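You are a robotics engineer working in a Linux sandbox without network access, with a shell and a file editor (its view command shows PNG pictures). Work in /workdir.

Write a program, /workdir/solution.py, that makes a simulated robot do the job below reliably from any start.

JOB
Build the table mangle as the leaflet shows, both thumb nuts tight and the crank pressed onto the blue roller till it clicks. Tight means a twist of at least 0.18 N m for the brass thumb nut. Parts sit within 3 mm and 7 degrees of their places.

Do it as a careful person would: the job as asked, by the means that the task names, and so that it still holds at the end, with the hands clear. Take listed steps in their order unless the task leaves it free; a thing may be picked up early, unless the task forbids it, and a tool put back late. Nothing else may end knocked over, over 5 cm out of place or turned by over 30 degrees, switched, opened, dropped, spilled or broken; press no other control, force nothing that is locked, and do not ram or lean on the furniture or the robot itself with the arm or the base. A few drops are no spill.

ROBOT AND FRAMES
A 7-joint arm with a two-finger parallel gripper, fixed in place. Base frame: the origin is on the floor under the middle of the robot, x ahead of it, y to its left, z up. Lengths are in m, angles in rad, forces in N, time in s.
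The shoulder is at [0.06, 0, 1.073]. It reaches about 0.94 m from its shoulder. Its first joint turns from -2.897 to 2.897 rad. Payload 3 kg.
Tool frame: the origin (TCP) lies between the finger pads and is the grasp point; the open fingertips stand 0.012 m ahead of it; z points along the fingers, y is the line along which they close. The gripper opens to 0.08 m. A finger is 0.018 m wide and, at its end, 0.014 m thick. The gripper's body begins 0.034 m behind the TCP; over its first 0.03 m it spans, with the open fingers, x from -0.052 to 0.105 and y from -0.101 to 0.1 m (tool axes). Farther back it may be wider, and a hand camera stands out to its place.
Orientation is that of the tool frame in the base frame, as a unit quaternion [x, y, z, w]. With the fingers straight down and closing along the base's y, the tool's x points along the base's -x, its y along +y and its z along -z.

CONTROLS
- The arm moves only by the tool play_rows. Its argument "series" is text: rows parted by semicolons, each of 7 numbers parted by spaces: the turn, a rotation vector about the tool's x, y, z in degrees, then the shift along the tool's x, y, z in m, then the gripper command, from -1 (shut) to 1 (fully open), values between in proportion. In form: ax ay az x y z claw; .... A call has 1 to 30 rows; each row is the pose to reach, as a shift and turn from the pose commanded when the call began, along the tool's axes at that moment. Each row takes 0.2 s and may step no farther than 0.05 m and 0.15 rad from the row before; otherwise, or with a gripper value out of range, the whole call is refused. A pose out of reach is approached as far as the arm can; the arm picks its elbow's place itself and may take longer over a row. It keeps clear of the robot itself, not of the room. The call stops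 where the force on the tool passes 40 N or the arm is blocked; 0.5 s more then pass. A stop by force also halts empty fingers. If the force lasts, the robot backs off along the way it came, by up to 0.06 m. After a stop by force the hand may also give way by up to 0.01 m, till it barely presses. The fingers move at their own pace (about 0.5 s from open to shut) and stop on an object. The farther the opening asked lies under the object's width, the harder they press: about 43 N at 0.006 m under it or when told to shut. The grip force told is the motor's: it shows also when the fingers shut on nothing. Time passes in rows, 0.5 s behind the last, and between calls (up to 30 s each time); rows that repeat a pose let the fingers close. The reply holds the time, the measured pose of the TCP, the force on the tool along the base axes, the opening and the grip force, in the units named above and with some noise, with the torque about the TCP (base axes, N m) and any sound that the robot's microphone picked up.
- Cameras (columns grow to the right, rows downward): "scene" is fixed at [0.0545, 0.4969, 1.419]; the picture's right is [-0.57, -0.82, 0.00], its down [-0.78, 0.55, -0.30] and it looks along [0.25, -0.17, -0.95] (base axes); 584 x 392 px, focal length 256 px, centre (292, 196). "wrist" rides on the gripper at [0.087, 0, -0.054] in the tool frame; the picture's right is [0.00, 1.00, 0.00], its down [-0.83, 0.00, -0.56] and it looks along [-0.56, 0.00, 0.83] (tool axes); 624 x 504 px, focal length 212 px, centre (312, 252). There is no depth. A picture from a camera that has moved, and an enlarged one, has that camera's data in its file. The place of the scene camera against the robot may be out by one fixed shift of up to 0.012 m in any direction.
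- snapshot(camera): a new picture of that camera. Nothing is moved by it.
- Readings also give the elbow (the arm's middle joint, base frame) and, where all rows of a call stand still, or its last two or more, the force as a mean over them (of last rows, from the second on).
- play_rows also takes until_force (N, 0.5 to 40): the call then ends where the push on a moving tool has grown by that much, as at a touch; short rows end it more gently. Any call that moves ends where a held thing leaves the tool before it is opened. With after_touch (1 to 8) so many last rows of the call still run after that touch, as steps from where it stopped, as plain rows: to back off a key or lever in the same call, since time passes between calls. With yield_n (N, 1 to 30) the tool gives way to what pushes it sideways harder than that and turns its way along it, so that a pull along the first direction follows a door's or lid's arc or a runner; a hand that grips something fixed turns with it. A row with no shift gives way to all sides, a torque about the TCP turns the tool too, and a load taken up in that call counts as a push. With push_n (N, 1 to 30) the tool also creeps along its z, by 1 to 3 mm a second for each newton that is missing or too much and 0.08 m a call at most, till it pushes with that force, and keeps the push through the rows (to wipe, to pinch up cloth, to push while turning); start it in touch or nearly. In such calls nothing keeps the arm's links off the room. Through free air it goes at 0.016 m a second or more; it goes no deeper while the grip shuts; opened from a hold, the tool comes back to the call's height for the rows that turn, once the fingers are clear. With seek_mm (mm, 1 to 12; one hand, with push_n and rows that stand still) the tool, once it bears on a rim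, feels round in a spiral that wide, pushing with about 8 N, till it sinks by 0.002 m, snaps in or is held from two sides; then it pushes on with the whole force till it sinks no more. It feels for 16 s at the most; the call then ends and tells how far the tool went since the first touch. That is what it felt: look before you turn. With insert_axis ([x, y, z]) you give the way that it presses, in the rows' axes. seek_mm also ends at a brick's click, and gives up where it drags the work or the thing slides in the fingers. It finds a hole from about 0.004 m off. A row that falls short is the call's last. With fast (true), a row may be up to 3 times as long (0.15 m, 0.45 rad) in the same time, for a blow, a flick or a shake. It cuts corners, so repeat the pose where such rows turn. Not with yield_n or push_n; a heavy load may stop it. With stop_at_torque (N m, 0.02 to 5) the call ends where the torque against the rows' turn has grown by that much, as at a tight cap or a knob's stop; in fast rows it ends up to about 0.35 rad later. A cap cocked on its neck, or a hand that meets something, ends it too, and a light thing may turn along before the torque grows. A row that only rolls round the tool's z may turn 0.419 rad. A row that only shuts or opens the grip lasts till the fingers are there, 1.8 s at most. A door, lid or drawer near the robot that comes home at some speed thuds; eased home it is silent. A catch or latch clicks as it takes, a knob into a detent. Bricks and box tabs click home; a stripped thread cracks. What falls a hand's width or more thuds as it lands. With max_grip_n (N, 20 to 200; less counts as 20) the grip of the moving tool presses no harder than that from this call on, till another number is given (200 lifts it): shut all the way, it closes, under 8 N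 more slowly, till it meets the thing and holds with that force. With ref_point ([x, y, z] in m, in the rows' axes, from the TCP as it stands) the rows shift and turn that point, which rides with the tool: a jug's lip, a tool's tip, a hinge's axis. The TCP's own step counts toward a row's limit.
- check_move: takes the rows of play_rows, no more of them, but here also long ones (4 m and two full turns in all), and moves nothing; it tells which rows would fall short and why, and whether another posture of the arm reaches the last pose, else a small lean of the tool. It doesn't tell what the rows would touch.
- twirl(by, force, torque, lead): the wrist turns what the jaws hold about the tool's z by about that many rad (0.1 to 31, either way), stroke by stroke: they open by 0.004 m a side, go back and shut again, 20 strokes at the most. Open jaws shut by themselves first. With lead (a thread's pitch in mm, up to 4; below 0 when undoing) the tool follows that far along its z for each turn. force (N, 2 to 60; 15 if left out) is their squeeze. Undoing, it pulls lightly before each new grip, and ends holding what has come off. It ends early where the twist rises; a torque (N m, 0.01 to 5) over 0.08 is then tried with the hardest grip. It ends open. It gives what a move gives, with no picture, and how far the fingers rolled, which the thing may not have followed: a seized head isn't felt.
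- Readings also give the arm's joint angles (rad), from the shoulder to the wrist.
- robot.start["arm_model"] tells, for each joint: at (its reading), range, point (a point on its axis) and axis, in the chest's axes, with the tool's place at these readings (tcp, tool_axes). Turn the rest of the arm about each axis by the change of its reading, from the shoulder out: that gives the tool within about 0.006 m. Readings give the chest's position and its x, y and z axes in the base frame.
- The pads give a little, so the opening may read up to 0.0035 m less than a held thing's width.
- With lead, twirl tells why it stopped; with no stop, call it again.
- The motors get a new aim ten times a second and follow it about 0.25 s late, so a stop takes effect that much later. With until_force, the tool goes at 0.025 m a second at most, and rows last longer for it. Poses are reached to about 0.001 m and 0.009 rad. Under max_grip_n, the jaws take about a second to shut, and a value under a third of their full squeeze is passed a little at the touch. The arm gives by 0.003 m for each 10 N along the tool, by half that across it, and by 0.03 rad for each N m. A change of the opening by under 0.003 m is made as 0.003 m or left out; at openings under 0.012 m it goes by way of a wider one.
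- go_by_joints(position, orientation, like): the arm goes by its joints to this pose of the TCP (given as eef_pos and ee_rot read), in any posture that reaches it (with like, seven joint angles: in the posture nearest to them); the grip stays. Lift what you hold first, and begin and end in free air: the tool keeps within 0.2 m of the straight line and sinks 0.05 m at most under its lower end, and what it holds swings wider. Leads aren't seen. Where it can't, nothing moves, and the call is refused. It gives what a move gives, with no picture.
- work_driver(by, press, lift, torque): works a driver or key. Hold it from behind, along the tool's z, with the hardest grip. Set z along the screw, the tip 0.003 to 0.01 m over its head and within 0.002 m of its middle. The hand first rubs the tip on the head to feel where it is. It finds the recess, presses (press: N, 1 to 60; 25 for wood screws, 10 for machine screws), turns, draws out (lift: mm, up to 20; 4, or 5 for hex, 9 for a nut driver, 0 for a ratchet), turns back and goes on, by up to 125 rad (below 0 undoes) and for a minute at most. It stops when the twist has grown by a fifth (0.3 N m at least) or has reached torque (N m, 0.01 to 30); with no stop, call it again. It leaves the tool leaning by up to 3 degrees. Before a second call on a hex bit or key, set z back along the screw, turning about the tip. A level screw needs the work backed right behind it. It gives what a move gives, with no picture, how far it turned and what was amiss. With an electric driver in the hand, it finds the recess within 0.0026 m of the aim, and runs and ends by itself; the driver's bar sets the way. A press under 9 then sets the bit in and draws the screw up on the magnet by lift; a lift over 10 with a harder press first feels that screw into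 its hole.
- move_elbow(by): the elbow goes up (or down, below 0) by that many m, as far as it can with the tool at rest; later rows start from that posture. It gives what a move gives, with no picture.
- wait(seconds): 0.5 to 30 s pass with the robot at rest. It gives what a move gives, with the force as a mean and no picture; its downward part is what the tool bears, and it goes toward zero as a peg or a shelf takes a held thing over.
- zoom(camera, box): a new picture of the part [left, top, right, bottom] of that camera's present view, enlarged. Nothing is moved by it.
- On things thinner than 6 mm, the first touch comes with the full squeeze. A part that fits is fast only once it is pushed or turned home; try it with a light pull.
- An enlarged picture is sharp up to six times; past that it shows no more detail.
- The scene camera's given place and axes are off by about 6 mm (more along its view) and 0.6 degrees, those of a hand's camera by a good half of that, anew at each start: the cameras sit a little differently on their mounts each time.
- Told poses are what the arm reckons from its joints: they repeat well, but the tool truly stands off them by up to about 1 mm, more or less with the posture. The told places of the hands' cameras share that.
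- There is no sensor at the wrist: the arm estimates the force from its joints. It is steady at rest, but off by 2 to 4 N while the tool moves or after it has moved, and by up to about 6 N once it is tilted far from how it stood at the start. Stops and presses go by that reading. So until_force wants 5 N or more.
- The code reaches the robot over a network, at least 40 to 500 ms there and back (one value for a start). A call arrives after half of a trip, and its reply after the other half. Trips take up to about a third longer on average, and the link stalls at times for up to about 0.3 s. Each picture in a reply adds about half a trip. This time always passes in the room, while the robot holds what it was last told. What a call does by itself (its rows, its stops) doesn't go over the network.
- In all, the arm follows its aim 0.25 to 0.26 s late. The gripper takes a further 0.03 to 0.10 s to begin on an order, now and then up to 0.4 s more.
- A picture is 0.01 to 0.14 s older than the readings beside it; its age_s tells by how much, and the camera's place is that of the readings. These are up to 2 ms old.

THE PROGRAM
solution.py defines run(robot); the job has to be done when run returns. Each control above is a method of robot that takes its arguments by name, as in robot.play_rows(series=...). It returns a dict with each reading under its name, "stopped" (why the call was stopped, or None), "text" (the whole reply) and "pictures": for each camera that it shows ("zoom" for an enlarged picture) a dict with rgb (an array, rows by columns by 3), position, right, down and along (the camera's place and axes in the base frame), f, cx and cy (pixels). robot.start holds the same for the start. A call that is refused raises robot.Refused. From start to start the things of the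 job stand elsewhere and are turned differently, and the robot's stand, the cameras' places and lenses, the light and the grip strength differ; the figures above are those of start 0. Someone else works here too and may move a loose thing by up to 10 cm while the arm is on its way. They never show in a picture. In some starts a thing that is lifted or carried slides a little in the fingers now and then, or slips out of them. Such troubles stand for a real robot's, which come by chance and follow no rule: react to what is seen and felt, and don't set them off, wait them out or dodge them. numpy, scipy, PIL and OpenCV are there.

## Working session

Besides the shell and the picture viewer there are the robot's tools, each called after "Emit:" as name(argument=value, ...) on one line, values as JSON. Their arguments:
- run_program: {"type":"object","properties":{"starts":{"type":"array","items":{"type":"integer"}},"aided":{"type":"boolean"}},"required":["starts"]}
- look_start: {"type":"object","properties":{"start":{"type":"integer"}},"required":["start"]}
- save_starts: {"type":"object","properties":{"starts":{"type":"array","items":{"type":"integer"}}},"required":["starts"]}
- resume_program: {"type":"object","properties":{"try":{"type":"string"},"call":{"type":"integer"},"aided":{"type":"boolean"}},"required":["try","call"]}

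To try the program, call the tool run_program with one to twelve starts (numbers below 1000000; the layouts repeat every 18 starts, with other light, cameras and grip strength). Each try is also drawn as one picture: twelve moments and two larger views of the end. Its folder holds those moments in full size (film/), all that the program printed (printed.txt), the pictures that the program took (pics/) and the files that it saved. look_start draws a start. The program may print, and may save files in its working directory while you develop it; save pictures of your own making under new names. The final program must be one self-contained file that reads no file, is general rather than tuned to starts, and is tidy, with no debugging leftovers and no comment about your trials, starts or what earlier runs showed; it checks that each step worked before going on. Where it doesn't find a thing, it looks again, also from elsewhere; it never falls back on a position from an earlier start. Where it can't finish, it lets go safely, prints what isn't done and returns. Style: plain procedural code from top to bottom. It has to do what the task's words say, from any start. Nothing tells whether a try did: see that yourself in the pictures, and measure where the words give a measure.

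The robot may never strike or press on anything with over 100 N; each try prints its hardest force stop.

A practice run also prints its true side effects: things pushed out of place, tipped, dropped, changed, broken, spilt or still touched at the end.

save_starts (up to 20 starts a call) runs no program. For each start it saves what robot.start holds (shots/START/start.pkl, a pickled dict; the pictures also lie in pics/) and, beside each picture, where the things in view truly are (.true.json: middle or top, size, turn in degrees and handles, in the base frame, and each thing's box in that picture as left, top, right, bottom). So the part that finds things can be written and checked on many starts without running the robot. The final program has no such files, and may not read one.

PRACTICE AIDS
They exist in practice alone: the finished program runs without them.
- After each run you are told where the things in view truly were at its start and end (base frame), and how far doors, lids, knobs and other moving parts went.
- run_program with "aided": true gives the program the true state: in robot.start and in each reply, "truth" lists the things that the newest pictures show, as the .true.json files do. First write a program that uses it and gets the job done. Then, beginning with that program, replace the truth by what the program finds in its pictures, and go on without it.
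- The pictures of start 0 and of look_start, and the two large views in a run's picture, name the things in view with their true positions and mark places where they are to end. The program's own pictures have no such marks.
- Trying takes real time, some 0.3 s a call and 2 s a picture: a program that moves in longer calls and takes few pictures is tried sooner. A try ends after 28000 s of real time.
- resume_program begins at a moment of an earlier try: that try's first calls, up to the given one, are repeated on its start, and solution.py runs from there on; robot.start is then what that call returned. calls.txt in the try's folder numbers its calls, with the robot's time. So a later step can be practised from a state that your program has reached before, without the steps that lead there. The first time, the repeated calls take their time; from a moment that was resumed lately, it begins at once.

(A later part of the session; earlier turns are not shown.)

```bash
        return [((x, 0, 0), Y, 22, tilts, 5 - x + cost) for x in (1, 3, 5)
                for tilts, cost in (((-16, -22, -28), 0), ((0, 16, 22, 28), 25))]
    return [((0, 0, 53), Y, 43.8, slight, 0)]


def squared_up(held, point, axis):
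    """How a part lies in the hand once the jaws have closed on it along an axis through a point."""
    across = held[:3, :3] @ axis
    spot = apply(held, np.array(point) * MM)
    straight = Rotation.align_vectors([Y * np.sign(across[1])], [across])[0].as_matrix()
    return pose(spot * [1, 0, 1], straight) @ pose(-spot) @ held


def grip_at(part, tool, point, axis, width, cost, back=Z):
    return SimpleNamespace(tool=tool, point=point, axis=axis, width=width, cost=cost, back=back,
                           held=squared_up(inv(tool) @ part.T, point, axis))


def within_reach(grips):
    """Those grips that the arm reaches, the plainest first."""
    if not grips:
        return []
    joints, margins = reach_margins([(grip.tool, raised(grip.tool, HOVER), pose(grip.back * HOVER * MM) @ grip.tool)
                                     for grip in grips])
    margins = margins.reshape(-1, 3).min(1)
    for grip, q, margin in zip(grips, joints[::3], margins):
        grip.cost += abs(q[6] - 0.8) + 30 * max(0, 0.2 - margin)
    return sorted((grip for grip, margin in zip(grips, margins) if margin > 0.08), key=lambda grip: grip.cost)


def top_grips(part):
    """Ways to take a part from above as it lies."""
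    grips = []
    for point, axis, width, tilts, cost in grip_spots(part.name):
        across = part.T[:3, :3] @ axis
        for side in (90, -90) if abs(across[2]) < 0.55 else ():
            for tilt in tilts:
                tool = pose(apply(part.T, np.array(point) * MM)) @ pointing_down(heading(across) + side, tilt)
                tips = apply(tool, hand_shapes(round(width + 6))[0]["corners"])
                tool = pose([0, 0, max(0, (ground_at(tips) - tips[:, 2]).max() + 1.5 * MM)]) @ tool
                grips.append(grip_at(part, tool, point, axis, width, cost + abs(tilt) / 4 + 20 * abs(across[2])))
    return within_reach(grips)


def leg_grips(shelf):
    """Ways to take the feed shelf by a leg, from the side: in its place the rollers leave no room above it."""
    grips = []
    for side in TWO_WAYS:
        for end in ENDS:
            leg = side @ shift(end * 65, 0, 29)
            tool = leg @ turn(Z, end * 25) @ shift(y=-6) @ pointing_down(90, 62)
            grips.append(grip_at(shelf, shelf.T @ tool, leg[:3, 3] / MM, tool[:3, 1], 16, 0, -(shelf.T @ tool)[:3, 2]))
    return within_reach(grips)


def pick_room(part, grip):
    """Sets how far the jaws open for a grip, and gives the hand's clearance on the way in to it."""
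    tools = [pose(grip.back * mm * MM) @ grip.tool for mm in (0, 12, HOVER)]
    room, grip.opening = max((min(play, *(hand_room(tool, grip.width + 2 * play, part) for tool in tools)),
                              grip.width + 2 * play) for play in (7, 4))
    return room


def best_of(options, room_for, enough):
    """The option with the least cost, where each millimetre of room short of enough costs dearly."""
    best, least = None, np.inf
    for option in sorted(options, key=lambda option: option.cost):
        if option.cost >= least:
            break
        room = room_for(option)
        cost = option.cost + 6 * max(0, enough - room)
        if room > 1 and cost < least:
            best, least = option, cost
    return best


def seat_for(held, width, step):
    """The step's place, among its like turns, that leaves the hand most room, and that room."""
    best = None, -1
    tools = [[state.frame @ pose(step.way * back * MM) @ seat @ inv(held) for back in (0, -step.depth / 2, -step.depth)]
             for seat in step.seats]
    joints, margins = reach_margins(tools)
    for seat, path, q, margin in zip(step.seats, tools, joints[::3], margins.reshape(-1, 3)):
        if margin.min() > 0.08 and tilt_of(-path[0][:3, 2]) < step.lean:
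            room = min(hand_room(tool, width + 6) for tool in path)
            room = min(room, 12) - 0.1 * abs(q[6] - 0.8)
            best = max(best, (seat, room), key=lambda option: option[1])
    return best


def plan_grip(part, step):
    """A grip in which the part can be put in its place."""
    def room_for(grip):
        room = pick_room(part, grip)
        return min(room + 4, seat_for(grip.held, grip.width, step)[1]) if room > 1.5 else 0

    if lean_of(part.name, part.T) > (5 if part.name in (*SMALL, "feed shelf") else 10):
        return None
    return best_of(leg_grips(part) if part.name == "feed shelf" else top_grips(part), room_for, 9)


def way_down(name, held, width):
    """How to hold the tool to set a held part down on the origin, and what that costs: mainly the lean left over."""
    options = []
    for tilt in range(-36, 65, 2):
        tool = pointing_down(0, tilt)
        corners = apply(tool @ held, SHAPES[name]["corners"])
        tool = pose(-np.r_[apply(tool @ held, middle_of(name))[:2], corners[:, 2].min()]) @ tool
        fall = max(0, 1 - apply(tool, hand_shapes(round(width + 10))[1]["corners"])[:, 2].min() / MM,
                   3 - apply(tool, PALM["corners"])[:, 2].min() / MM)
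        options.append((lean_of(name, tool @ held) + 4 * fall + abs(tilt) / 20, raised(tool, fall)))
    return min(options, key=lambda option: option[0])


def plan_shift(part):
    """A grip in which the part can be set down elsewhere, as upright as may be."""
    grips = top_grips(part)
    for grip in grips:
        grip.cost += 1.5 * way_down(part.name, grip.held, grip.width)[0]
    return best_of(grips, lambda grip: pick_room(part, grip), 4)


def check_again(part):
    """A last look from close by; sets the part's pose right, or forgets it where it is no longer there."""
    view = photo(extent(part.name, part.T), 5)
    T, share, _ = fit(SHAPES[part.name], part.T, [view], trust((1.5, 1.5, 0.7), (0.5, 0.5, 2)), screens=standing(part))
    log('hover fit %.2f' % share, g6(T, part.T)); show(view, part.name, T)  # dev
    if share < 0.45 or distance(T, part.T)[0] > 4:
        state.loose.remove(part)
        raise Trouble("the %s is no longer where it was" % part.name)
    moved, part.T = T @ inv(part.T), T
    return moved


def look_in_hand(doubt):
    """Measures how the part lies between the fingers. It is taken to lie as believed, within the doubt,
    unless the picture clearly shows that it has slid or swung."""
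    held = state.held
    view = photo(extent(held.name, state.tool @ held.T), 8)
    shape, screens = SHAPES[held.name], standing()
    free, reaches = trust((2, 0.2, 2), (0.6, 2, 0.6), view.tool), (3, 2, 1.5, 1, 0.7, 0.5)
    T, share, _ = fit(shape, view.tool @ held.T, [view], doubt, reaches[1:], screens)
    for along, down, swings in ((-3, 0, 3), (0, 3), (-8, 0, 8)), (range(-10, 11, 4), (0, 4, 8, 12), range(-60, 61, 10)):
        guesses = [view.tool @ shift(x, 0, z) @ turn(Y, a) @ held.T for x in along for z in down for a in swings]
        if len(guesses) > 20:
            guesses = sorted(guesses, key=lambda guess: -fit(shape, guess, [view], free, (3, 2))[1])[:8]
        slid = best_fit(shape, guesses, [view], free, reaches, screens)
        log('in hand %.2f/%.2f w %.1f' % (share, slid[1], state.width), g6(inv(view.tool) @ T, held.T), g6(inv(view.tool) @ slid[0], held.T))  # dev
        if slid[1] > share + 0.14:
            T, share, _ = slid
        if share > 0.55:
            break
    show(view, held.name, T)  # dev
    if share < 0.35:
        raise Trouble("the %s does not lie in the hand as it should" % held.name)
    held.T = inv(view.tool) @ T


def close_on(tool, back, width):
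    """Feels the open hand in to a pose and shuts it on something of that width."""
    state.way_back = back, state.aim
    move(pose(back * (HOVER - 8) * MM) @ tool, step=15)
    if feel(tool, -back, 8, HOVER) > 2:
        raise Trouble("the fingers met something on their way in")
    opening = state.opening
    set_opening(0)
    log('gripped w %.1f of %.1f F' % (state.width, width), state.force.round(1), g6(state.tool, tool))  # dev
    if not -4 < state.width - width < 2.5:
        set_opening(opening)
        raise Trouble("the jaws did not close on the part as they should")


def pick(part, grip):
    log('grip', part.name, np.round(grip.point), grip.axis, 'tilt %.0f' % np.degrees(np.arcsin(grip.tool[2, 0])), grip.opening)  # dev
    state.opening = grip.opening
    travel(pose(grip.back * HOVER * MM) @ grip.tool)
    close_on(check_again(part) @ grip.tool, grip.back, grip.width)
    state.loose.remove(part)
    state.held = SimpleNamespace(name=part.name, width=grip.width, tries=0,
                                 T=squared_up(inv(state.tool) @ part.T, grip.point, grip.axis))
    state.way_back = Z, raised(state.aim, HOVER)
    look_in_hand(trust((1, 1, 0.2), (0.2, 0.2, 1)))
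    draw_back()


def let_go(play=3):
    """Opens the jaws a little; gives the part as it was left."""
    held, state.held = state.held, None
    part = Part(held.name, state.tool @ held.T)
    set_opening(held.width + 2 * play)
    return part


def levelled(name, T):
    """A part as it comes to rest on the board when it is let go in a pose."""
    up = T[:3, 2] * (np.sign(T[2, 2]) if name in ("spring", "crank") else 1)
    R = Rotation.align_vectors([Z], [up])[0].as_matrix() if lean_of(name, T) < 45 else np.eye(3)
    return resting(name, pose(R=R) @ T, apply(T, middle_of(name)))


def free_places(held):
    """Tool poses that set the held part down on a free spot of the board, the handiest first."""
    drop = way_down(held.name, held.T, held.width)[1]
    spots = apply(state.frame, box(range(-350, 420, 30), range(-240, 0, 30), (0,)) * MM)
    taken = np.vstack([apply(T, shape["skin"][::5]) for shape, T in standing()])
    room = np.array([np.linalg.norm(taken[:, :2] - spot[:2], axis=1).min() / MM for spot in spots])
    tools = np.array([pose(spot) @ turn(Z, yaw) @ drop for spot in spots[room > 40] for yaw in range(0, 360, 30)])
    joints, margins = reach_margins(tools)
    costs = (np.linalg.norm(tools[:, :2, 3] - state.aim[:2, 3], axis=1) / MM / 8 + 5 * np.abs(joints[:, 6] - 0.8)
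             - 100 * np.minimum(margins, 0.35) - np.repeat(np.minimum(room[room > 40], 40 + 1.3 * radius_of(held.name)), 12))
    return [tools[k] for k in np.argsort(costs) if margins[k] > 0.1]


def put_down():
    """Sets the held part down on a free spot from which it can be taken to its place."""
    held = state.held
    step = next(step for step in STEPS if step.name == held.name)
    best, tested = None, 0
    for tool in free_places(held):
        part = Part(held.name, levelled(held.name, tool @ held.T))
        hand = [PALM, hand_shapes(round(held.width + 10))[1]]
        if (ground_at(extent(part.name, part.T)).min() == state.frame[2, 3] and in_reach(raised(tool, 2 * HOVER))
                and least_room(SHAPES[part.name], part.T, standing()) > 18
                and all(least_room(shape, tool, standing()) > 10 for shape in hand)):
            state.loose.append(part)
            handy = lean_of(part.name, part.T) > 45 or plan_grip(part, step)
            state.loose.remove(part)
            best, tested = tool if handy or best is None else best, tested + 1
            if handy or tested > 40:
                break
    if best is None:
        raise Trouble("there is no free spot for the %s" % held.name)
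    log('put down', held.name, in_frame(best[:3, 3]), 'tilt %.0f' % np.degrees(np.arcsin(best[2, 0])), 'lean %.0f' % lean_of(held.name, best @ held.T), 'tested', tested)  # dev
    travel(raised(best, 20))
    state.way_back = Z, state.aim
    feel(best, -Z, 7, HOVER)
    part = let_go(5)
    state.loose.append(Part(part.name, levelled(part.name, part.T)))
    state.way_back = -state.aim[:3, 2], state.aim @ shift(z=-HOVER)
    draw_back()


def in_the_way(part):
    """A neighbour without which the part could be taken."""
    others = [other for other in state.loose if other is not part]
    for other in sorted(others, key=lambda other: np.linalg.norm(centre_of(other) - centre_of(part)))[:5]:
        state.loose.remove(other)
        grip = plan_shift(part)
        state.loose.append(other)
        if grip and plan_shift(other):
            return other
    raise Trouble("the hand cannot get at the %s" % part.name)


def fetch(step):
    """Finds a part for the step and takes it; one that lies badly, or is in the way, is first set down elsewhere."""
    for _ in range(5):
        if missing():
            survey()
        parts = [part for part in state.loose if part.name == step.name]
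        if not parts:
            raise Trouble("no %s was found" % step.name)
        part = min(parts, key=lambda part: lean_of(part.name, part.T) // 5 - 0.01 * in_frame(centre_of(part))[0] / 100)
        locate(part)
        if grip := plan_grip(part, step):
            return pick(part, grip)
        if not (grip := plan_shift(part)):
            part = in_the_way(part)
            locate(part)
            grip = plan_shift(part)
        if grip:
            pick(part, grip)
            put_down()
    raise Trouble("the %s could not be laid handy" % step.name)
EOF
cat > src/80_build.py <<'EOF'

# ---------------------------------------------------------------- putting parts in

STAND_OFF = 10
TWO_WAYS = [np.eye(4), turn(Z, 180)]
ANY_WAY = [turn(Z, yaw) for yaw in range(0, 360, 15)]


def frame_from_here(points):
    """The frame's pose as the hand's camera sees it round the points, free of the arm's own errors."""
    view = photo(apply(state.frame, points * MM), 6)
    screens = placed(state.built) + [(SHAPES[state.held.name], view.tool @ state.held.T)]
    T, share, _ = fit(FRAME, state.frame, [view], trust(0.7, 0.1), (2.5, 2, 1.5, 1, 0.7, 0.7), screens)
    centre = pose(points.mean(0) * MM); log('frame here %.2f' % share, g6(inv(state.frame) @ T @ centre, centre)); show(view, FRAME, T)  # dev
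    return T if share > 0.4 else state.frame


def line_up(step):
    """Brings the held part to its way in and measures it against the frame; gives the tool's pose at the seat."""
    held, frame = state.held, None
    held.tries += 1
    x = step.place[0, 3] / MM
    marks = box((x - 15, x + 15) if x else (-110, 110), (-30, 30), (90, 160) if x else (10, 160))
    for _ in range(4):
        seat, room = seat_for(held.T, held.width, step)
        log('seat room %.1f' % room)  # dev
        if room < 0.5:
            held.tries += 1
            raise Trouble("the hand has no room to put the %s in as it holds it" % step.name)
        way_in = pose(-step.way * (step.depth + STAND_OFF) * MM) @ seat
        if step.aside and frame is None:
            travel(state.frame @ shift(y=-step.aside) @ way_in @ inv(held.T))
            frame = frame_from_here(marks if step.name == "top bar" else box((-110, 110), (-70, -20), (10, 60)))
        travel(state.frame @ way_in @ inv(held.T))
        before = held.T
        look_in_hand(trust(0.05, 0.1))
        if max(distance(before, held.T)) < 2:
            state.way_back = -state.frame[:3, :3] @ step.way, state.aim
            return (frame_from_here(marks) if frame is None else frame) @ seat @ inv(held.T)
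    raise Trouble("the %s keeps sliding in the fingers" % step.name)


def work_in(seated, step, force, enough):
    """Feels the held part along its way to the seat, trying a little to each side where it catches,
    till it is within so many millimetres."""
    way = state.frame[:3, :3] @ step.way
    u, v = (state.frame[:3, :3] @ axis for axis in (Y, np.cross(step.way, Y)))
    beyond = 0 if step.early else 1.5
    for a, b in (0, 0), (1, 0), (-1, 0), (0, 1), (0, -1):
        goal = pose((a * u + b * v + beyond * way) * MM) @ seated
        if feel(goal, way, force, max(12, step.depth / 5)) - beyond < enough:
            return
        move(pose(-way * 9 * MM) @ state.aim, step=10)
    raise Trouble("the %s did not go in" % step.name)


def lower_in(step):
    """Lets the held part down into its place and leaves it there."""
    if step.name == "black bearing":
        pass
    work_in(line_up(step), step, step.force, 2)
    shelf = step.name == "feed shelf"
    state.built.append(Part(step.name, raised(let_go(5 if shelf else 3).T, -step.early)))
    if shelf:
        state.way_back = -state.aim[:3, 2], state.aim @ shift(z=-45)
    draw_back()


def twist_while_turning(strokes):
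    """The mean twist about the vertical that the arm feels as the tool turns on clockwise, a little at a time."""
    readings = []
    for _ in range(strokes):
        play([state.aim @ turn(Z, 6)] * 2)
        readings.append(state.reply["ft_torque"][2])
    log('twist', readings)  # dev
    return np.mean(readings[strokes // 3:])


def tighten(over_nut):
    """Twirls the nut under the tool down its stud, and turns it on with the hardest grip till it bears the twist."""
    for _ in range(3):
        for _ in range(4):
            reply = note(state.robot.twirl(by=31, torque=0.3, lead=1))
            state.aim, state.opening = state.tool, state.width
            log('twirl', reply['stopped'], reply.get('fingers rolled'), in_frame(state.tool[:3, 3]))  # dev
            if reply["stopped"]:
                break
        move(pose(over_nut, state.aim[:3, :3]) @ turn(Z, np.degrees(0.3 - state.joints[6])), step=2)
        idle = twist_while_turning(6)
        set_opening(0)
        twist = twist_while_turning(9) - idle
        log('TWIST %.2f w %.1f' % (twist, state.width), state.heard)  # dev
        set_opening(37)
        if twist > 0.18:
            return True
    return False


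def screw_on(step):
    """Sets the held nut on its stud, searching round where it meets the stud's tip, and turns it till it is tight."""
    seated = line_up(step)
    if feel(seated, -Z, 8) > 1.5:
        play([state.aim] * 2, push_n=8, seek_mm=3)
        log('seek', state.reply['stopped'], g6(inv(state.frame) @ state.tool, inv(state.frame) @ seated))  # dev
    if (state.tool - seated)[2, 3] > 4 * MM:
        raise Trouble("the thumb nut did not go onto its stud")
    state.built.append(Part(step.name, raised(state.tool @ state.held.T, -step.early)))
    state.held = None
    if not tighten(at_height(state.tool, seated[2, 3] - (step.early - 0.5) * MM)[:3, 3]):
        state.faults.append("a thumb nut did not get tight")
    draw_back()


def press_on(step):
    """Slides the held crank onto the blue roller's shaft and presses till it clicks."""
    seated = line_up(step)
    way = state.frame[:3, :3] @ step.way
    state.heard = ""
    work_in(seated, step, step.force, 3)
    for _ in range(16):
        if "snap" in state.heard or "click" in state.heard:
            break
        play([pose(way * MM) @ state.aim] * 2)
        log('press', in_frame(state.tool[:3, 3]), state.force @ state.frame[:3, :3], state.heard)  # dev
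    else:
        raise Trouble("the crank did not click")
    state.way_back = None
    state.built.append(Part(step.name, seated @ state.held.T))
    move(pose(way * ((seated - state.aim)[:3, 3] @ way)) @ state.aim, step=2)
    let_go()
    move(raised(state.aim, HOVER), step=10)
    note(state.robot.wait(seconds=25))


# ---------------------------------------------------------------- the leaflet's steps

def step_for(name, place, turns, depth, fasten=lower_in, early=0, way=-Z, lean=40, aside=0, force=14):
    """A step: the part's place in the frame, its like turns there, and how far before it the way in begins. The part
    is let go early by so much; one that hides the frame is first held aside by so much, to look past it."""
    seats = [pose(-way * early * MM) @ place @ T for T in turns]
    return SimpleNamespace(name=name, place=place, seats=seats, depth=depth, fasten=fasten, early=early, way=way,
                           lean=lean, aside=aside, force=force)


STEPS = [
    step_for("gutter", shift(z=12), TWO_WAYS, 125),
    *[step_for("brass bearing", shift(s * UPRIGHT_X, 0, 30), TWO_WAYS, 38, early=67) for s in ENDS],
    step_for("plain roller", shift(z=51), TWO_WAYS, 95),
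    step_for("blue roller", shift(z=89), TWO_WAYS[:1], 57),
    *[step_for("black bearing", shift(s * UPRIGHT_X, 0, 96), TWO_WAYS, 39) for s in ENDS],
    *[step_for("spring", shift(s * UPRIGHT_X, 0, 110), ANY_WAY, 25) for s in ENDS],
    step_for("top bar", shift(z=POST_TOP), TWO_WAYS, 26, aside=70),
    *[step_for("thumb nut", shift(s * UPRIGHT_X, -s * STUD_Y, 142), ANY_WAY, 11, screw_on, early=6, lean=2) for s in ENDS],
    step_for("crank", shift(124.5, 0, 89), [np.eye(4), turn(X, 180)], 18, press_on, way=-X, force=8),
    step_for("feed shelf", shift(0, -52, 12), TWO_WAYS, 18, lean=70, aside=48, force=8),
]


def measure(part, step):
    """Looks how a part sits in the frame. Gives its offset from its place in the frame's millimetres and how many
    degrees it is askew, or None where it does not show there."""
    shape, others = SHAPES[part.name], placed(other for other in state.built if other is not part)
    views = [None]
    for _ in range(2):
        views = look_at(centre_of(part), radius_of(part.name) + (22 if part.name in SMALL else 0), part, views[0])
        frame = fit(FRAME, state.frame, views, trust(1.5, 0.2), (3, 2, 1.5, 1, 0.7), others + [(shape, part.T)])[0]
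        seen = frame @ inv(state.frame)
        screens = [(FRAME, frame)] + [(other, seen @ T) for other, T in others]
        guesses = [seen @ part.T, frame @ step.place]
        if part.name == "crank":
            guesses = [frame @ step.place @ turn(X, angle) for angle in range(-180, 1, 10)]
        elif part.name.endswith("roller"):
            guesses = [frame @ shift(x) @ step.place for x in (-3, 0, 3)]
        T, share, _ = best_fit(shape, guesses, views, trust(2, 3), (3, 2, 1.5, 1, 0.7, 0.5), screens)
        built_log(part, step, inv(frame) @ T, share, views, T, frame)  # dev
        if share > 0.45:
            part.T = inv(seen) @ T
            return offset_of(inv(frame) @ T, step)
    return None


def offset_of(T, step):
    point = middle_of(step.name) * (step.name != "crank")
    axes = [0] if step.name == "crank" or step.name.endswith("roller") else [2] if len(step.seats) > 2 else [0, 2]
    askew = max(np.degrees(np.arccos(min(1, abs(T[:3, k] @ step.place[:3, k])))) for k in axes)
    return (apply(T, point) - apply(step.place, point)) / MM, askew


def slide_roller(part, mm):
    """Slides a roller along its axis, holding it by its body, or by the crank's hub once that is on."""
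    by_hub = any(other.name == "crank" for other in state.built)
    z, width = in_frame(part.T[:3, 3])[2], 22 if by_hub else 38
    places = [(129.5 - mm, 0, -22), (129.5 - mm, 180, 22)] if by_hub else [(-22, 0, 0), (22, 180, 0)]
    tools = [state.frame @ shift(x, 0, z) @ pointing_down(yaw, tilt) for x, yaw, tilt in places]
    tool = next((tool for tool in tools if in_reach(tool, raised(tool, HOVER))), None)
    if tool is None:
        raise Trouble("the hand cannot get at the %s" % part.name)
    state.opening = width + 12
    travel(raised(tool, HOVER))
    close_on(tool, Z, width)
    move(pose(state.frame[:3, 0] * mm * MM) @ state.aim, step=1)
    set_opening(width + 12)
    draw_back()


def centre_roller(number):
    """A roller has play along its axis and can creep; this keeps it in the middle."""
    part, step = state.built[number], STEPS[number]
    for _ in range(3):
        found = measure(part, step)
        if found is None or abs(found[0][0]) < 1.3:
            return
        log('CENTRE', part.name, found[0])  # dev
        slide_roller(part, -found[0][0])


def confirm(number):
    """Checks that a step's part sits in its place; one that does not counts as loose again."""
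    part, step = state.built[number], STEPS[number]
    if step.name.endswith("roller"):
        centre_roller(number)
    found = measure(part, step)
    if found and (np.linalg.norm(found[0]) < 2.8 and found[1] < 7 or step.fasten is not lower_in):
        return
    if step.fasten is lower_in:
        state.built.remove(part)
        state.loose += [part] * bool(found)
    raise Trouble("the %s does not sit as it should" % step.name)


def carry_out(number):
    """One step of the leaflet, tried again where something goes wrong."""
    step = STEPS[number]
    checkpoint(); log('=====', number, step.name)  # dev
    for _ in range(8):
        try:
            draw_back()
            if len(state.built) == number:
                if state.held and (state.held.tries > 1 or state.held.name != step.name):
                    put_down()
                if not state.held:
                    if step.name == "black bearing":
                        centre_roller(BLUE_ROLLER)
                    fetch(step)
                step.fasten(step)
            return confirm(number)
        except (Trouble, state.robot.Refused) as trouble:
            print("Trying again: %s." % trouble)
            log('TROUBLE', trouble); checkpoint()  # dev
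    raise Trouble("the %s could not be fitted" % step.name)


BLUE_ROLLER = 4


def inspect():
    """A last look at all that is built."""
    centre_roller(BLUE_ROLLER)
    for part, step in zip(state.built, STEPS):
        found = measure(part, step)
        if found is None or np.linalg.norm(found[0]) > 3 or found[1] > 7:
            state.faults.append("the %s may not sit in its place" % step.name)


def clear_hand():
    """Sets down what is still held and takes the hand well away."""
    draw_back()
    if state.held:
        put_down()
    state.opening = FULL_OPENING
    travel(state.frame @ shift(0, -170, 280) @ pointing_down(-90))


def begin(robot):
    arm = {key: np.array(value) for key, value in robot.start["arm_model"].items()}
    arm["chest"] = np.array(robot.start["chest position"])
    vars(state).update(robot=robot, arm=arm, shoulder=arm["chest"] + arm["point"][0], mount=np.eye(4), frame=None,
                       focal=robot.start["pictures"]["wrist"]["f"], opening=FULL_OPENING, heard="", way_back=None,
                       built=[], loose=[], held=None, faults=[], surveys=0)
    note(robot.start)
    state.aim = state.tool


def run(robot):
    robot = Spy(robot)  # dev
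    resume(robot) if CP else None  # dev
    if not CP:  # dev
        begin(robot)
    try:
        if not CP:  # dev
            find_frame()
        for number in range(len(state.built), len(STEPS)):
            carry_out(number)
        inspect()
    except (Trouble, robot.Refused) as trouble:
        state.faults.append(str(trouble))
    try:
        if state.frame is not None:
            clear_hand()
    except (Trouble, robot.Refused) as trouble:
        state.faults.append(str(trouble))
    state.faults += ["the %s is not fitted" % step.name for step in STEPS[len(state.built):]]
    print("Not done: %s." % "; ".join(state.faults) if state.faults else "The mangle is built.")
    report()  # dev
EOF
python - <<'EOF'
s = open('/workdir/src/80_build.py').read()
s = s.replace('''    if step.name == "black bearing":
        pass
''', '')
open('/workdir/src/80_build.py', 'w').write(s)
s = open('/workdir/src/50_find.py').read()
s = s.replace("        if state.debug: print('   %s %.2f' % (name, score), in_frame(apply(T, middle_of(name))).round())  # dev\n", "")
s = s.replace("            if name not in found and state.debug == 0 and score < .75: print(name[:5], '%.2f' % score, end=' ')  # dev\n", "            if name not in found: log('   large %s %.2f' % (name, score), in_frame(apply(T, middle_of(name))).round())  # dev\n")
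a = s.index('def recognise('); b = s.index('def large_parts')
s = s[:a] + s[b:]
open('/workdir/src/50_find.py', 'w').write(s)
EOF
cat > dev/devlib.py <<'EOF'

# ---- dev helpers
import json, os, time
np.set_printoptions(precision=2, suppress=True, linewidth=190)
TRUTH = []; CP = None
NAME = {'mangle gutter':'gutter','drive roller':'blue roller','coil spring':'spring','mangle top bar':'top bar','brass thumb nut':'thumb nut','black roller crank':'crank'}
def g6(A, B): d = gap(A, B); return np.r_[d[:3] / MM, np.degrees(d[3:])].round(1)
def log(*a):
    with open('log.txt', 'a') as f: print('[%d]' % getattr(state, 'calls', 0), *a, file=f)
def show(view, shape, T, back=0):
    im = view.rgb[:, :, ::-1].copy()
    if shape is not None:
        for p in edge_points(SHAPES[shape] if isinstance(shape, str) else shape, T, view, view.screens)[1]:
            cv2.circle(im, tuple(int(round(x * 8)) for x in p - .5), 7, (0, 255, 0), -1, cv2.LINE_AA, 3)
    cv2.imwrite('s%03d.jpg' % (state.calls - back), im)
def keep_view(v, name, **extra):
    cv2.imwrite(name + '.png', v.rgb[:, :, ::-1])
    json.dump(dict(position=v.told[:3,3].tolist(), right=v.told[:3,0].tolist(), down=v.told[:3,1].tolist(), along=v.told[:3,2].tolist(), f=v.f, cx=v.centre[0], cy=v.centre[1], width=state.width, **extra), open(name + '.json', 'w'))
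def keep_views(views, name):
    for i, v in enumerate(views): keep_view(v, '%s%03d_%d' % (name, state.calls, i))
    checkpoint(quiet=True)
def checkpoint(quiet=False):
    import pickle
    d = {k: getattr(state, k) for k in ('mount','frame','aim','opening','focal','arm','shoulder','grey','calls','way_back','faults','surveys','joints') if hasattr(state, k)}
    d.update(built=[(p.name, p.T) for p in state.built], loose=[(p.name, p.T) for p in state.loose], held=state.held, truth=TRUTH)
    pickle.dump(d, open('cp%03d.pkl' % state.calls, 'wb'))
    if not quiet: log('CHECKPOINT cpu %.0f' % time.process_time())
def nearest_truth(p, name=None):
    ts = [t for t in TRUTH if t['call'] >= state.calls - 2 and t['n'] in SHAPES and name in (None, t['n'])]
    return min(ts, key=lambda t: np.linalg.norm(t['centre'] - p)) if ts else None
def seen_log(best, score, spot, views):
    p = centre_of(best) if best else spot; t = nearest_truth(p)
    log('match', best and best.name, '%.2f' % score, in_frame(p).round(), best and 'lean %.0f' % lean_of(best.name, best.T), t and 'truth %s T%d %s' % (t['n'], t['tilt'], ((p - t['centre']) / MM).round(1)))
    show(views[1], best and best.name, best and best.T)
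    if not best or score < .7 or (t and t['n'] != best.name): keep_views(views, 'close')
def built_log(part, step, rel, share, views, T, frame):
    t = nearest_truth(centre_of(part), part.name); o = offset_of(rel, step); F = [u for u in TRUTH if 'frame' in u['n']]
    tr = ''
    if t and F:
        R = state.frame[:3, :3]; tr = 'truth %s T%d' % ((((np.array(t['centre']) - F[0]['centre']) @ R) / MM + [0, -9, 79] - apply(step.place, middle_of(part.name)) / MM).round(1), t['tilt'])
    log('SITS %s %.2f' % (part.name, share), o[0].round(1), '%.1f' % o[1], tr, 'frame', g6(inv(state.frame) @ frame @ step.place, step.place)[:3]); show(views[1], part.name, T)
    if share < .6: keep_views(views, 'sits')
class Spy:
    def __init__(s, r): s.r = r; s.start = r.start; s.Refused = r.Refused; state.calls = 0; s.eat(r.start)
    def eat(s, rep):
        for t in rep.get('truth') or []:
            n = NAME.get(t['name'], t['name'])
            TRUTH[:] = [u for u in TRUTH if not (u['n'] == n and (n not in SMALL or np.linalg.norm(np.subtract(u['centre'], t['centre'])) < .01))] + [dict(t, n=n, call=state.calls)]
        return rep
    def __getattr__(s, n):
        def f(**k):
            state.calls += 1; rep = s.eat(getattr(s.r, n)(**k))
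            with open('replies.txt', 'a') as g: print(state.calls, n, {a: b for a, b in k.items() if a != 'series'}, rep['text'].replace('\n', ' | ') if n != 'zoom' else '', file=g)
            if n != 'zoom':
                tail = rep['text'].split('chest axes')[-1].partition('\n')[2].replace('\n', ' | ')
                if tail and n != 'twirl' and not ('until_force' in k and tail.startswith('stopped in row') and 'grown' in tail and 'heard' not in tail): log('   TEXT', tail[:200])
            return rep
        return f
def resume(robot):
    import pickle, base64
    d = pickle.loads(base64.b64decode(CP))
    vars(state).update(robot=robot, heard=''); note(robot.start)
    TRUTH[:] = d.pop('truth', TRUTH); d.pop('joints', None)
    for k, v in d.items(): setattr(state, k, [Part(*p) for p in v] if k in ('built', 'loose') else v)
def report():
    log('END', state.faults, 'cpu %.0f' % time.process_time(), 't', state.reply['t'])
EOF
cat > dev/build.sh <<'EOF'
#!/bin/sh
cd /workdir; cat src/[0-8]*.py dev/devlib.py "$@" > solution.py; python -c "import solution"; python -m pyflakes solution.py 2>/dev/null | grep -v "imported but"
EOF
dev/build.sh; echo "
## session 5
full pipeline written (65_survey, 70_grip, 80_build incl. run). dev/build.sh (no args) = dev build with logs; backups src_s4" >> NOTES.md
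```

```text
(no output)
```

Emit:
run_program(starts=[3,0,2,11], aided=true)

```text
start 3: the program ran to its end; ended at 511 s after 302 calls; force stops 0; side effects: none; picture: runs/027_start3/film.png
truly, at the start (base frame, m): table mangle frame middle [0.491, 0.515, 0.808], turned -44.0 degrees; mangle gutter middle [0.352, 0.359, 0.737], turned 11.0 degrees; plain roller middle [0.731, 0.31, 0.748], turned -132.0 degrees; drive roller middle [0.687, 0.248, 0.748], turned -136.0 degrees; brass bearing middle [0.287, 0.526, 0.736], turned -123.0 degrees; black bearing middle [0.288, 0.452, 0.741], turned 23.0 degrees; coil spring middle [0.332, 0.596, 0.741], turned -44.0 degrees; brass bearing middle [0.268, 0.6, 0.736], turned -3.0 degrees; black bearing middle [0.164, 0.458, 0.741], turned 76.0 degrees; coil spring middle [0.231, 0.545, 0.741], turned 175.0 degrees; mangle top bar middle [0.316, 0.716, 0.742], turned -44.0 degrees; feed shelf middle [0.095, 0.562, 0.757], turned 157.0 degrees; brass thumb nut middle [0.149, 0.667, 0.737], turned -179.0 degrees; brass thumb nut middle [0.153, 0.731, 0.737], turned -170.0 degrees; black roller crank middle [0.611, 0.23, 0.739], turned -56.0 degrees; grey work board middle [0.44, 0.42, 0.732], turned -44.0 degrees
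truly, at the end (base frame, m): table mangle frame middle [0.491, 0.515, 0.808], turned -44.0 degrees; mangle gutter middle [0.498, 0.521, 0.749], turned 135.0 degrees; plain roller middle [0.731, 0.31, 0.748], turned -132.0 degrees; drive roller middle [0.687, 0.248, 0.748], turned -136.0 degrees; brass bearing middle [0.426, 0.591, 0.766], turned 135.0 degrees; black bearing middle [0.288, 0.452, 0.741], turned 23.0 degrees; coil spring middle [0.332, 0.596, 0.741], turned -44.0 degrees; brass bearing middle [0.569, 0.451, 0.766], turned -44.0 degrees; black bearing middle [0.164, 0.458, 0.741], turned 76.0 degrees; coil spring middle [0.231, 0.545, 0.741], turned 175.0 degrees; mangle top bar middle [0.316, 0.716, 0.742], turned -44.0 degrees; feed shelf middle [0.095, 0.562, 0.757], turned 157.0 degrees; brass thumb nut middle [0.149, 0.667, 0.737], turned -179.0 degrees; brass thumb nut middle [0.153, 0.731, 0.737], turned -170.0 degrees; black roller crank middle [0.611, 0.23, 0.739], turned -56.0 degrees; grey work board middle [0.44, 0.42, 0.732], turned -44.0 degrees
Trying again: the plain roller is no longer where it was.
Trying again: the plain roller is no longer where it was.
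Trying again: the plain roller is no longer where it was.
Trying again: the plain roller is no longer where it was.
Trying again: the plain roller is no longer where it was.
Trying again: the plain roller is no longer where it was.
Trying again: the plain roller is no longer where it was.
Trying again: the plain roller is no longer where it was.
Not done: the plain roller could not be fitted; the plain roller is not fitted; the blue roller is not fitted; the black bearing is not fitted; the black bearing is not fitted; the spring is not fitted; the spring is not fitted; the top bar is not fitted; the thumb nut is not fitted; the thumb nut is not fitted; the crank is not fitted; the feed shelf is not fitted.

start 0: the program ran to its end; ended at 637 s after 363 calls; force stops 0; side effects: none; picture: runs/027_start0/film.png
truly, at the start (base frame, m): table mangle frame middle [0.483, 0.525, 0.808], turned -45.0 degrees; mangle gutter middle [0.407, 0.332, 0.737], turned -172.0 degrees; plain roller middle [0.721, 0.318, 0.748], turned -133.0 degrees; drive roller middle [0.676, 0.257, 0.748], turned -137.0 degrees; brass bearing middle [0.231, 0.585, 0.736], turned 159.0 degrees; black bearing middle [0.153, 0.683, 0.745], turned 179.0 degrees; coil spring middle [0.325, 0.608, 0.741], turned -45.0 degrees; brass bearing middle [0.226, 0.409, 0.736], turned 44.0 degrees; black bearing middle [0.124, 0.734, 0.741], turned 31.0 degrees; coil spring middle [0.081, 0.653, 0.741], turned 24.0 degrees; mangle top bar middle [0.298, 0.759, 0.742], turned -39.0 degrees; feed shelf middle [0.148, 0.559, 0.757], turned -45.0 degrees; brass thumb nut middle [0.069, 0.711, 0.73], turned 50.0 degrees; brass thumb nut middle [0.302, 0.552, 0.737], turned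 -6.0 degrees; black roller crank middle [0.508, 0.134, 0.74], turned -172.0 degrees
truly, at the end (base frame, m): table mangle frame middle [0.483, 0.525, 0.808], turned -45.0 degrees; mangle gutter middle [0.49, 0.531, 0.749], turned 135.0 degrees; plain roller middle [0.721, 0.318, 0.748], turned -133.0 degrees; drive roller middle [0.676, 0.257, 0.748], turned -137.0 degrees; brass bearing middle [0.56, 0.461, 0.766], turned 136.0 degrees; black bearing middle [0.153, 0.683, 0.745], turned 179.0 degrees; coil spring middle [0.325, 0.608, 0.741], turned -45.0 degrees; brass bearing middle [0.418, 0.603, 0.766], turned -45.0 degrees; black bearing middle [0.124, 0.734, 0.741], turned 31.0 degrees; coil spring middle [0.081, 0.653, 0.741], turned 24.0 degrees; mangle top bar middle [0.298, 0.759, 0.742], turned -39.0 degrees; feed shelf middle [0.148, 0.559, 0.757], turned -45.0 degrees; brass thumb nut middle [0.069, 0.711, 0.73], turned 50.0 degrees; brass thumb nut middle [0.302, 0.552, 0.737], turned -6.0 degrees; black roller crank middle [0.508, 0.134, 0.74], turned -172.0 degrees; grey work board middle [0.431, 0.431, 0.732], turned -45.0 degrees
Trying again: the plain roller is no longer where it was.
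Trying again: the plain roller is no longer where it was.
Trying again: the plain roller is no longer where it was.
Trying again: the plain roller is no longer where it was.
Trying again: the plain roller is no longer where it was.
Trying again: the plain roller is no longer where it was.
Trying again: the plain roller is no longer where it was.
Trying again: the plain roller is no longer where it was.
Not done: the plain roller could not be fitted; the plain roller is not fitted; the blue roller is not fitted; the black bearing is not fitted; the black bearing is not fitted; the spring is not fitted; the spring is not fitted; the top bar is not fitted; the thumb nut is not fitted; the thumb nut is not fitted; the crank is not fitted; the feed shelf is not fitted.

start 2: the program ran to its end; ended at 699 s after 347 calls; force stops 0; side effects: none; picture: runs/027_start2/film.png
truly, at the start (base frame, m): table mangle frame middle [0.613, 0.03, 0.808], turned -90.0 degrees; mangle gutter middle [0.453, 0.087, 0.737], turned 82.0 degrees; plain roller middle [0.635, -0.285, 0.748], turned -178.0 degrees; drive roller middle [0.56, -0.296, 0.748], turned 178.0 degrees; brass bearing middle [0.363, 0.004, 0.736], turned 67.0 degrees; black bearing middle [0.325, 0.349, 0.736], turned 176.0 degrees; coil spring middle [0.56, 0.2, 0.741], turned -90.0 degrees; brass bearing middle [0.466, 0.297, 0.736], turned 45.0 degrees; black bearing middle [0.462, 0.423, 0.741], turned 167.0 degrees; coil spring middle [0.468, 0.242, 0.741], turned 78.0 degrees; mangle top bar middle [0.635, 0.295, 0.742], turned -90.0 degrees; feed shelf middle [0.4, 0.29, 0.757], turned -90.0 degrees; brass thumb nut middle [0.327, 0.304, 0.73], turned 99.0 degrees; brass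 thumb nut middle [0.545, 0.427, 0.737], turned -25.0 degrees; black roller crank middle [0.49, -0.093, 0.739], turned 7.0 degrees; grey work board middle [0.51, 0.0, 0.732], turned -90.0 degrees
truly, at the end (base frame, m): table mangle frame middle [0.613, 0.03, 0.808], turned -90.0 degrees; mangle gutter middle [0.622, 0.03, 0.749], turned -90.0 degrees; plain roller middle [0.635, -0.285, 0.748], turned -178.0 degrees; drive roller middle [0.56, -0.296, 0.748], turned 178.0 degrees; brass bearing middle [0.622, 0.13, 0.766], turned -90.0 degrees; black bearing middle [0.325, 0.349, 0.736], turned 176.0 degrees; coil spring middle [0.56, 0.2, 0.741], turned -90.0 degrees; brass bearing middle [0.466, 0.297, 0.736], turned 45.0 degrees; black bearing middle [0.462, 0.423, 0.741], turned 167.0 degrees; coil spring middle [0.468, 0.242, 0.741], turned 78.0 degrees; mangle top bar middle [0.635, 0.295, 0.742], turned -90.0 degrees; feed shelf middle [0.4, 0.29, 0.757], turned -90.0 degrees; brass thumb nut middle [0.327, 0.304, 0.73], turned 99.0 degrees; brass thumb nut middle [0.545, 0.427, 0.737], turned -25.0 degrees; black roller crank middle [0.49, -0.093, 0.739], turned 7.0 degrees; grey work board middle [0.51, 0.0, 0.732], turned -90.0 degrees
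Trying again: the feed shelf is no longer where it was.
Trying again: the feed shelf is no longer where it was.
Trying again: the feed shelf is no longer where it was.
Trying again: the feed shelf is no longer where it was.
Trying again: the feed shelf is no longer where it was.
Trying again: the feed shelf is no longer where it was.
Trying again: the feed shelf is no longer where it was.
Trying again: the feed shelf is no longer where it was.
Not done: the brass bearing could not be fitted; the brass bearing is not fitted; the plain roller is not fitted; the blue roller is not fitted; the black bearing is not fitted; the black bearing is not fitted; the spring is not fitted; the spring is not fitted; the top bar is not fitted; the thumb nut is not fitted; the thumb nut is not fitted; the crank is not fitted; the feed shelf is not fitted.

start 11: the program ran to its end; ended at 27 s after 14 calls; force stops 1, the hardest at 57 N; side effects: none; picture: runs/027_start11/film.png
truly, at the start (base frame, m): table mangle frame middle [0.411, -0.459, 0.808], turned -135.0 degrees; mangle gutter middle [0.187, -0.447, 0.737], turned 72.0 degrees; plain roller middle [0.203, -0.696, 0.748], turned 136.0 degrees; drive roller middle [0.142, -0.651, 0.748], turned 133.0 degrees; brass bearing middle [0.233, -0.232, 0.732], turned 60.0 degrees; black bearing middle [0.562, -0.056, 0.741], turned -135.0 degrees; coil spring middle [0.495, -0.301, 0.741], turned -135.0 degrees; brass bearing middle [0.486, -0.171, 0.736], turned 36.0 degrees; black bearing middle [0.695, -0.148, 0.738], turned 104.0 degrees; coil spring middle [0.443, -0.019, 0.728], turned 46.0 degrees; mangle top bar middle [0.615, -0.288, 0.742], turned -135.0 degrees; feed shelf middle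 [0.414, -0.15, 0.757], turned 47.0 degrees; brass thumb nut middle [0.514, -0.133, 0.737], turned 172.0 degrees; brass thumb nut middle [0.434, -0.27, 0.737], turned 142.0 degrees; black roller crank middle [0.047, -0.629, 0.739], turned -32.0 degrees
truly, at the end (base frame, m): table mangle frame middle [0.411, -0.459, 0.808], turned -135.0 degrees; mangle gutter middle [0.187, -0.447, 0.737], turned 72.0 degrees; plain roller middle [0.203, -0.696, 0.748], turned 136.0 degrees; drive roller middle [0.142, -0.651, 0.748], turned 133.0 degrees; brass bearing middle [0.233, -0.232, 0.732], turned 60.0 degrees; black bearing middle [0.562, -0.056, 0.741], turned -135.0 degrees; coil spring middle [0.495, -0.301, 0.741], turned -135.0 degrees; brass bearing middle [0.486, -0.171, 0.736], turned 36.0 degrees; black bearing middle [0.695, -0.148, 0.738], turned 104.0 degrees; coil spring middle [0.443, -0.019, 0.728], turned 46.0 degrees; mangle top bar middle [0.615, -0.288, 0.742], turned -135.0 degrees; feed shelf middle [0.414, -0.15, 0.757], turned 47.0 degrees; brass thumb nut middle [0.514, -0.133, 0.737], turned 172.0 degrees; brass thumb nut middle [0.434, -0.27, 0.737], turned 142.0 degrees; black roller crank middle [0.047, -0.629, 0.739], turned -32.0 degrees; grey work board middle [0.318, -0.407, 0.732], turned -135.0 degrees
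Not done: a move was cut short: stopped in row 19: the force on the tool passed its limit at 57 N (the readings are from after the stop); the commanded pose is now the measured one; the gutter is not fitted; the brass bearing is not fitted; the brass bearing is not fitted; the plain roller is not fitted; the blue roller is not fitted; the black bearing is not fitted; the black bearing is not fitted; the spring is not fitted; the spring is not fitted; the top bar is not fitted; the thumb nut is not fitted; the thumb nut is not fitted; the crank is not fitted; the feed shelf is not fitted.
```

```bash
cd /workdir && cat runs/027_start11/log.txt; tail -3 runs/027_start11/replies.txt | cut -c1-500; sed -n 1,95p runs/027_start3/log.txt | cut -c1-170
```

```text
[2] overview 0 0.9456341019853964
[12] calibrated [0.85 0.74 0.65 0.46 0.48] chi 85 [ 3.9 -0.2 -7.   0.6  0.4 -0. ]
[13]    TEXT stops so far: 1, the hardest at 57 N | stopped in row 19: the force on the tool passed its limit at 57 N (the readings are from after the stop); the commanded pose is now the measured one
[14]    TEXT stops so far: 1, the hardest at 57 N
[14] END ['a move was cut short: stopped in row 19: the force on the tool passed its limit at 57 N (the readings are from after the stop); the commanded pose is now the measured one', 'the gutter is not fitted', 'the brass bearing is not fitted', 'the brass bearing is not fitted', 'the plain roller is not fitted', 'the blue roller is not fitted', 'the black bearing is not fitted', 'the black bearing is not fitted', 'the spring is not fitted', 'the spring is not fitted', 'the top bar is not fitted', 'the thumb nut is not fitted', 'the thumb nut is not fitted', 'the crank is not fitted', 'the feed shelf is not fitted'] cpu 6 t 27.4
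12 zoom {'camera': 'wrist', 'box': [230, 276, 394, 409]} 
13 play_rows {} t: 22.5 | eef_pos: [0.3854, 0.2801, 1.1167] | ee_rot: [-0.369, 0.926, -0.029, -0.075] | ft_force: [0.4, -1.9, 0.6] | ft_torque: [0.23, -0.07, -0.02] | grip_width: 0.0799 | finger_force: 0.0 | joint angles: [0.131, -0.339, 0.524, 2.234, 0.148, 1.368, -0.187] | elbow: [0.0171, 0.036, 1.3951] | joints allow a turn about the tool's z of: [3.142, -3.491] | the wrist leant on something, up to 32 N | chest position: [-0.0004, -0.0003, 1.0729] | chest axes: [[1.0, 0.0, 0.0003], [0.0, 1.0
14 play_rows {} t: 27.4 | eef_pos: [0.2988, -0.3475, 1.0109] | ee_rot: [0.379, 0.926, -0.001, -0.001] | ft_force: [-0.3, -0.6, 0.9] | ft_torque: [0.17, -0.08, -0.05] | grip_width: 0.0799 | finger_force: 0.0 | joint angles: [-0.607, -0.319, -0.358, 2.56, -0.148, 0.888, -0.079] | elbow: [0.0221, -0.009, 1.3971] | joints allow a turn about the tool's z of: [2.269, -4.189] | the wrist leant on something, up to 15 N | chest position: [-0.0001, 0.0002, 1.0729] | chest axes: [[1.0, 0.0, 0.0], [0.0, 1.0
[2] overview 0 0.9651394422310757
[12] calibrated [0.86 0.85 0.79 0.71 0.79] chi 18 [ 0.9  3.  -5.4  0.1 -0.1 -0.2]
[12] CHECKPOINT cpu 5
[12] ===== 0 gutter
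[18]    large top bar 0.95 [-264.   12.   13.]
[18]    large gutter 0.94 [  11. -217.    5.]
[18]    large feed shelf 0.91 [-314. -254.   25.]
[18]    large blue roller 0.87 [327. -61.  18.]
[18]    large plain roller 0.83 [316.  14.  19.]
[18] survey, large done; missing ['brass bearing', 'black bearing', 'spring', 'thumb nut', 'crank']
[18] spot [ 305. -126.    8.] len 119 area 1205 ['black bearing', 'spring', 'crank']
[22]    black bearing u e0.25 c1.00 lean 0
[22]    spring u e0.25 c1.00 lean 0
[22]    crank u e0.84 c1.00 lean 3
[22] match crank 0.84 [ 285. -128.   11.] lean 3 truth crank T89 [-0.  -1.   0.7]
[22] spot [-152. -143.    8.] len 38 area 757 ['brass bearing', 'black bearing', 'thumb nut']
[26]    brass bearing u e0.85 c1.00 lean 0
[26]    black bearing u e0.19 c0.24 lean 0
[26]    thumb nut u e0.25 c0.78 lean 0
[26] match brass bearing 0.85 [-153. -143.    8.] lean 0 truth brass bearing T0 [ 1.5 -0.5  0.8]
[26] spot [-217. -103.    8.] len 34 area 731 ['brass bearing', 'black bearing', 'thumb nut']
[30]    brass bearing u e0.90 c1.00 lean 0
[30]    black bearing u e0.24 c0.23 lean 0
[30]    thumb nut u e0.37 c0.79 lean 9
[30] match brass bearing 0.90 [-219. -103.    8.] lean 0 truth brass bearing T0 [1.5 0.4 1. ]
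[30] spot [ -99. -195.    8.] len 34 area 576 ['black bearing', 'spring']
[34]    black bearing u e0.96 c1.00 lean 0
[34]    spring u e0.31 c1.00 lean 1
[34] match black bearing 0.96 [-100. -195.   12.] lean 0 truth black bearing T0 [ 1.5 -0.3  0.5]
[34] spot [-209. -170.    8.] len 35 area 550 ['black bearing', 'spring']
[38]    black bearing u e0.33 c0.38 lean 0
[38]    spring u e0.71 c0.99 lean 0
[38]    black bearing a e0.31 c0.42 lean 75
[38]    spring a e0.68 c1.00 lean 17
[38] match spring 0.71 [-207. -170.   12.] lean 0 truth spring T0 [ 0.5 -0.1 -0.3]
[38] spot [-388.  -90.    8.] len 31 area 319 ['thumb nut']
[42]    thumb nut u e0.95 c0.99 lean 0
[42] match thumb nut 0.95 [-393.  -91.    8.] lean 0 truth thumb nut T0 [ 1.4  0.3 -0. ]
[42] spot [-192. -291.   -1.] len 32 area 277 ['black bearing', 'thumb nut']
[46]    black bearing u e0.93 c0.92 lean 0
[46]    thumb nut u e0.17 c0.95 lean 0
[46] match black bearing 0.93 [-193. -279.   12.] lean 0 truth black bearing T0 [ 0.9 -0.8  0.3]
[46] spot [-354. -141.    8.] len 31 area 222 ['thumb nut']
[50]    thumb nut u e0.94 c1.00 lean 0
[50] match thumb nut 0.94 [-351. -140.    8.] lean 0 truth thumb nut T0 [ 1.  -0.5  0.3]
[50] spot [-173.  -62.    8.] len 34 area 128 ['spring']
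[54]    spring u e0.83 c0.90 lean 0
[54]    spring a e0.83 c0.90 lean 1
[54] match None 0.55 [-173.  -62.    8.] None truth spring T0 [-0.4  1.5 -3.9]
[54] spot [222.   1.   8.] len 43 area 105 ['spring']
[58]    spring u e0.51 c0.95 lean 0
[58]    spring a e0.65 c0.83 lean 80
[58] match spring 0.61 [220.  13.   5.] lean 80 truth plain roller T90 [-67.1  65.3 -13.5]
[58] survey done; missing []
[62]    gutter u e0.96 c0.99 lean 3
[62] match gutter 0.96 [  10. -218.    7.] lean 3 truth gutter T0 [ 0.5 -1.  -0.9]
[62] grip gutter [31  0 18] [0. 1. 0.] tilt 0 69.4
[64] hover fit 0.72 [-0.1  0.2 -0.4 -0.4  1.2 -0. ]
[66] feel 30.0 left 1.1 F [-2.2  0.9  0.6] None [-0.1  0.5  1.1  0.1 -0.1 -0.1]
[67] gripped w 55.4 of 55.4 F [-2.8  0.8  0.3] [ 0.3  0.2  0.2  0.  -0.2 -0.1]
[68] in hand 0.82/0.81 w 55.4 [ 0.1 -0.2 -0.3 -0.   0.2 -0.2] [ 0.7 -0.2 -0.6  0.2  0.6 -0. ]
[69] seat room 1.4
[72] in hand 0.58/0.82 w 55.4 [-0.  0. -0. -0.  0.  0.] [-0.   0.2 -1.3 -0.  -0.5  0. ]
[73] frame here 0.87 [-0.8 -0.3  0.3 -0.   0.  -0. ]
[80] feel 137.2 left 2.5 F [0.1 0.1 2.2] None [ 0.   0.2  2.5  0.1 -0.2 -0.2]
[86] SITS gutter 0.82 [-0.1  0.7  0.5] 1.8 truth [0.8 0.2 0.7] T0 frame [-1.  -0.2 -0.6]
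[86] CHECKPOINT cpu 53
[86] ===== 1 brass bearing
[90]    brass bearing u e0.88 c0.99 lean 0
[90] match brass bearing 0.88 [-153. -144.    8.] lean 0 truth brass bearing T0 [ 0.9 -0.7  0.8]
[90] grip brass bearing [ 0 -3  7] [1. 0. 0.] tilt 10 37
[92] hover fit 0.92 [ 0.1  0.1  0.3 -0.   0.1  0. ]
[94] feel 30.0 left 0.7 F [-1.3 -0.9  0. ] None [-0.1  0.2  0.7  0.  -0.1  0. ]
[95] gripped w 22.7 of 23.0 F [-1.2 -1.   0. ] [-0.   0.3  0.6 -0.1 -0.1  0. ]
[96] in hand 0.89/0.91 w 22.7 [-0.  -0.   0.1  0.   0.3 -0. ] [-0.3 -0.1  0.5  0.2  0.  -0. ]
[97] seat room 5.6
[100] in hand 0.90/0.90 w 22.7 [ 0.   0.   0.   0.   0.1 -0. ] [-0.1  0.   0.2  0.1  0.5  0.1]
[101] frame here 0.80 [-0.8  0.3  0.6  0.1  0.1  0. ]
[106]    TEXT stopped in row 3: the force on the tool changed by as much as was asked; the commanded pose now lies on the row's line, as far along as the tool got
[106] feel 47.4 left 8.3 F [-2.6 -2.1  1.8] stopped in row 3: the force on the tool  [-0.7 -0.2  8.3  0.1  0.1 -0.3]
[110]    TEXT stopped in row 2: the force on the tool changed by as much as was asked; the commanded pose now lies on the row's line, as far along as the tool got
[110] feel 17.3 left 8.4 F [-3.6 -3.2  1.4] stopped in row 2: the force on the tool  [ 0.1 -0.8  8.4  0.1  0.1 -0.3]
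[114] feel 17.4 left -0.9 F [-0.5 -0.3 -2.2] None [ 0.6  0.3 -0.9  0.1  0.1 -0.3]
[120] SITS brass bearing 0.87 [0.6 0.3 0.4] 0.7 truth [ 0.3 -0.5 -0.9] T0 frame [-0.4  0.3 -0.7]
[120] CHECKPOINT cpu 60
[120] ===== 2 brass bearing
[123] elbow 0.013 [ 1.    0.76  0.27  1.64 -0.26  0.78 -0.71] [ 0.5  1.3  1.5  0.   0.3 -0.1]
[125]    brass bearing u e0.87 c0.99 lean 0
[125] match brass bearing 0.87 [-219. -104.    8.] lean 0 truth brass bearing T0 [1.3 0.3 1.1]
[125] grip brass bearing [0 3 7] [1. 0. 0.] tilt 10 37
[127] hover fit 0.91 [-0.2 -0.8  0.7 -0.8 -0.1  0.1]
[129] feel 30.0 left -0.8 F [-1.5 -0.3 -0.2] None [ 0.   0.2 -0.8  0.2 -0.1 -0.3]
[130] gripped w 23.0 of 23.0 F [-1.4 -0.3  0.2] [ 0.1  0.1 -0.8  0.1 -0.2 -0.3]
[131] in hand 0.91/0.91 w 23.0 [-0.2 -0.   0.3 -0.1 -0.   0.1] [-0.8  0.   0.9 -0.2  0.1  0. ]
[132] seat room 6.3
```

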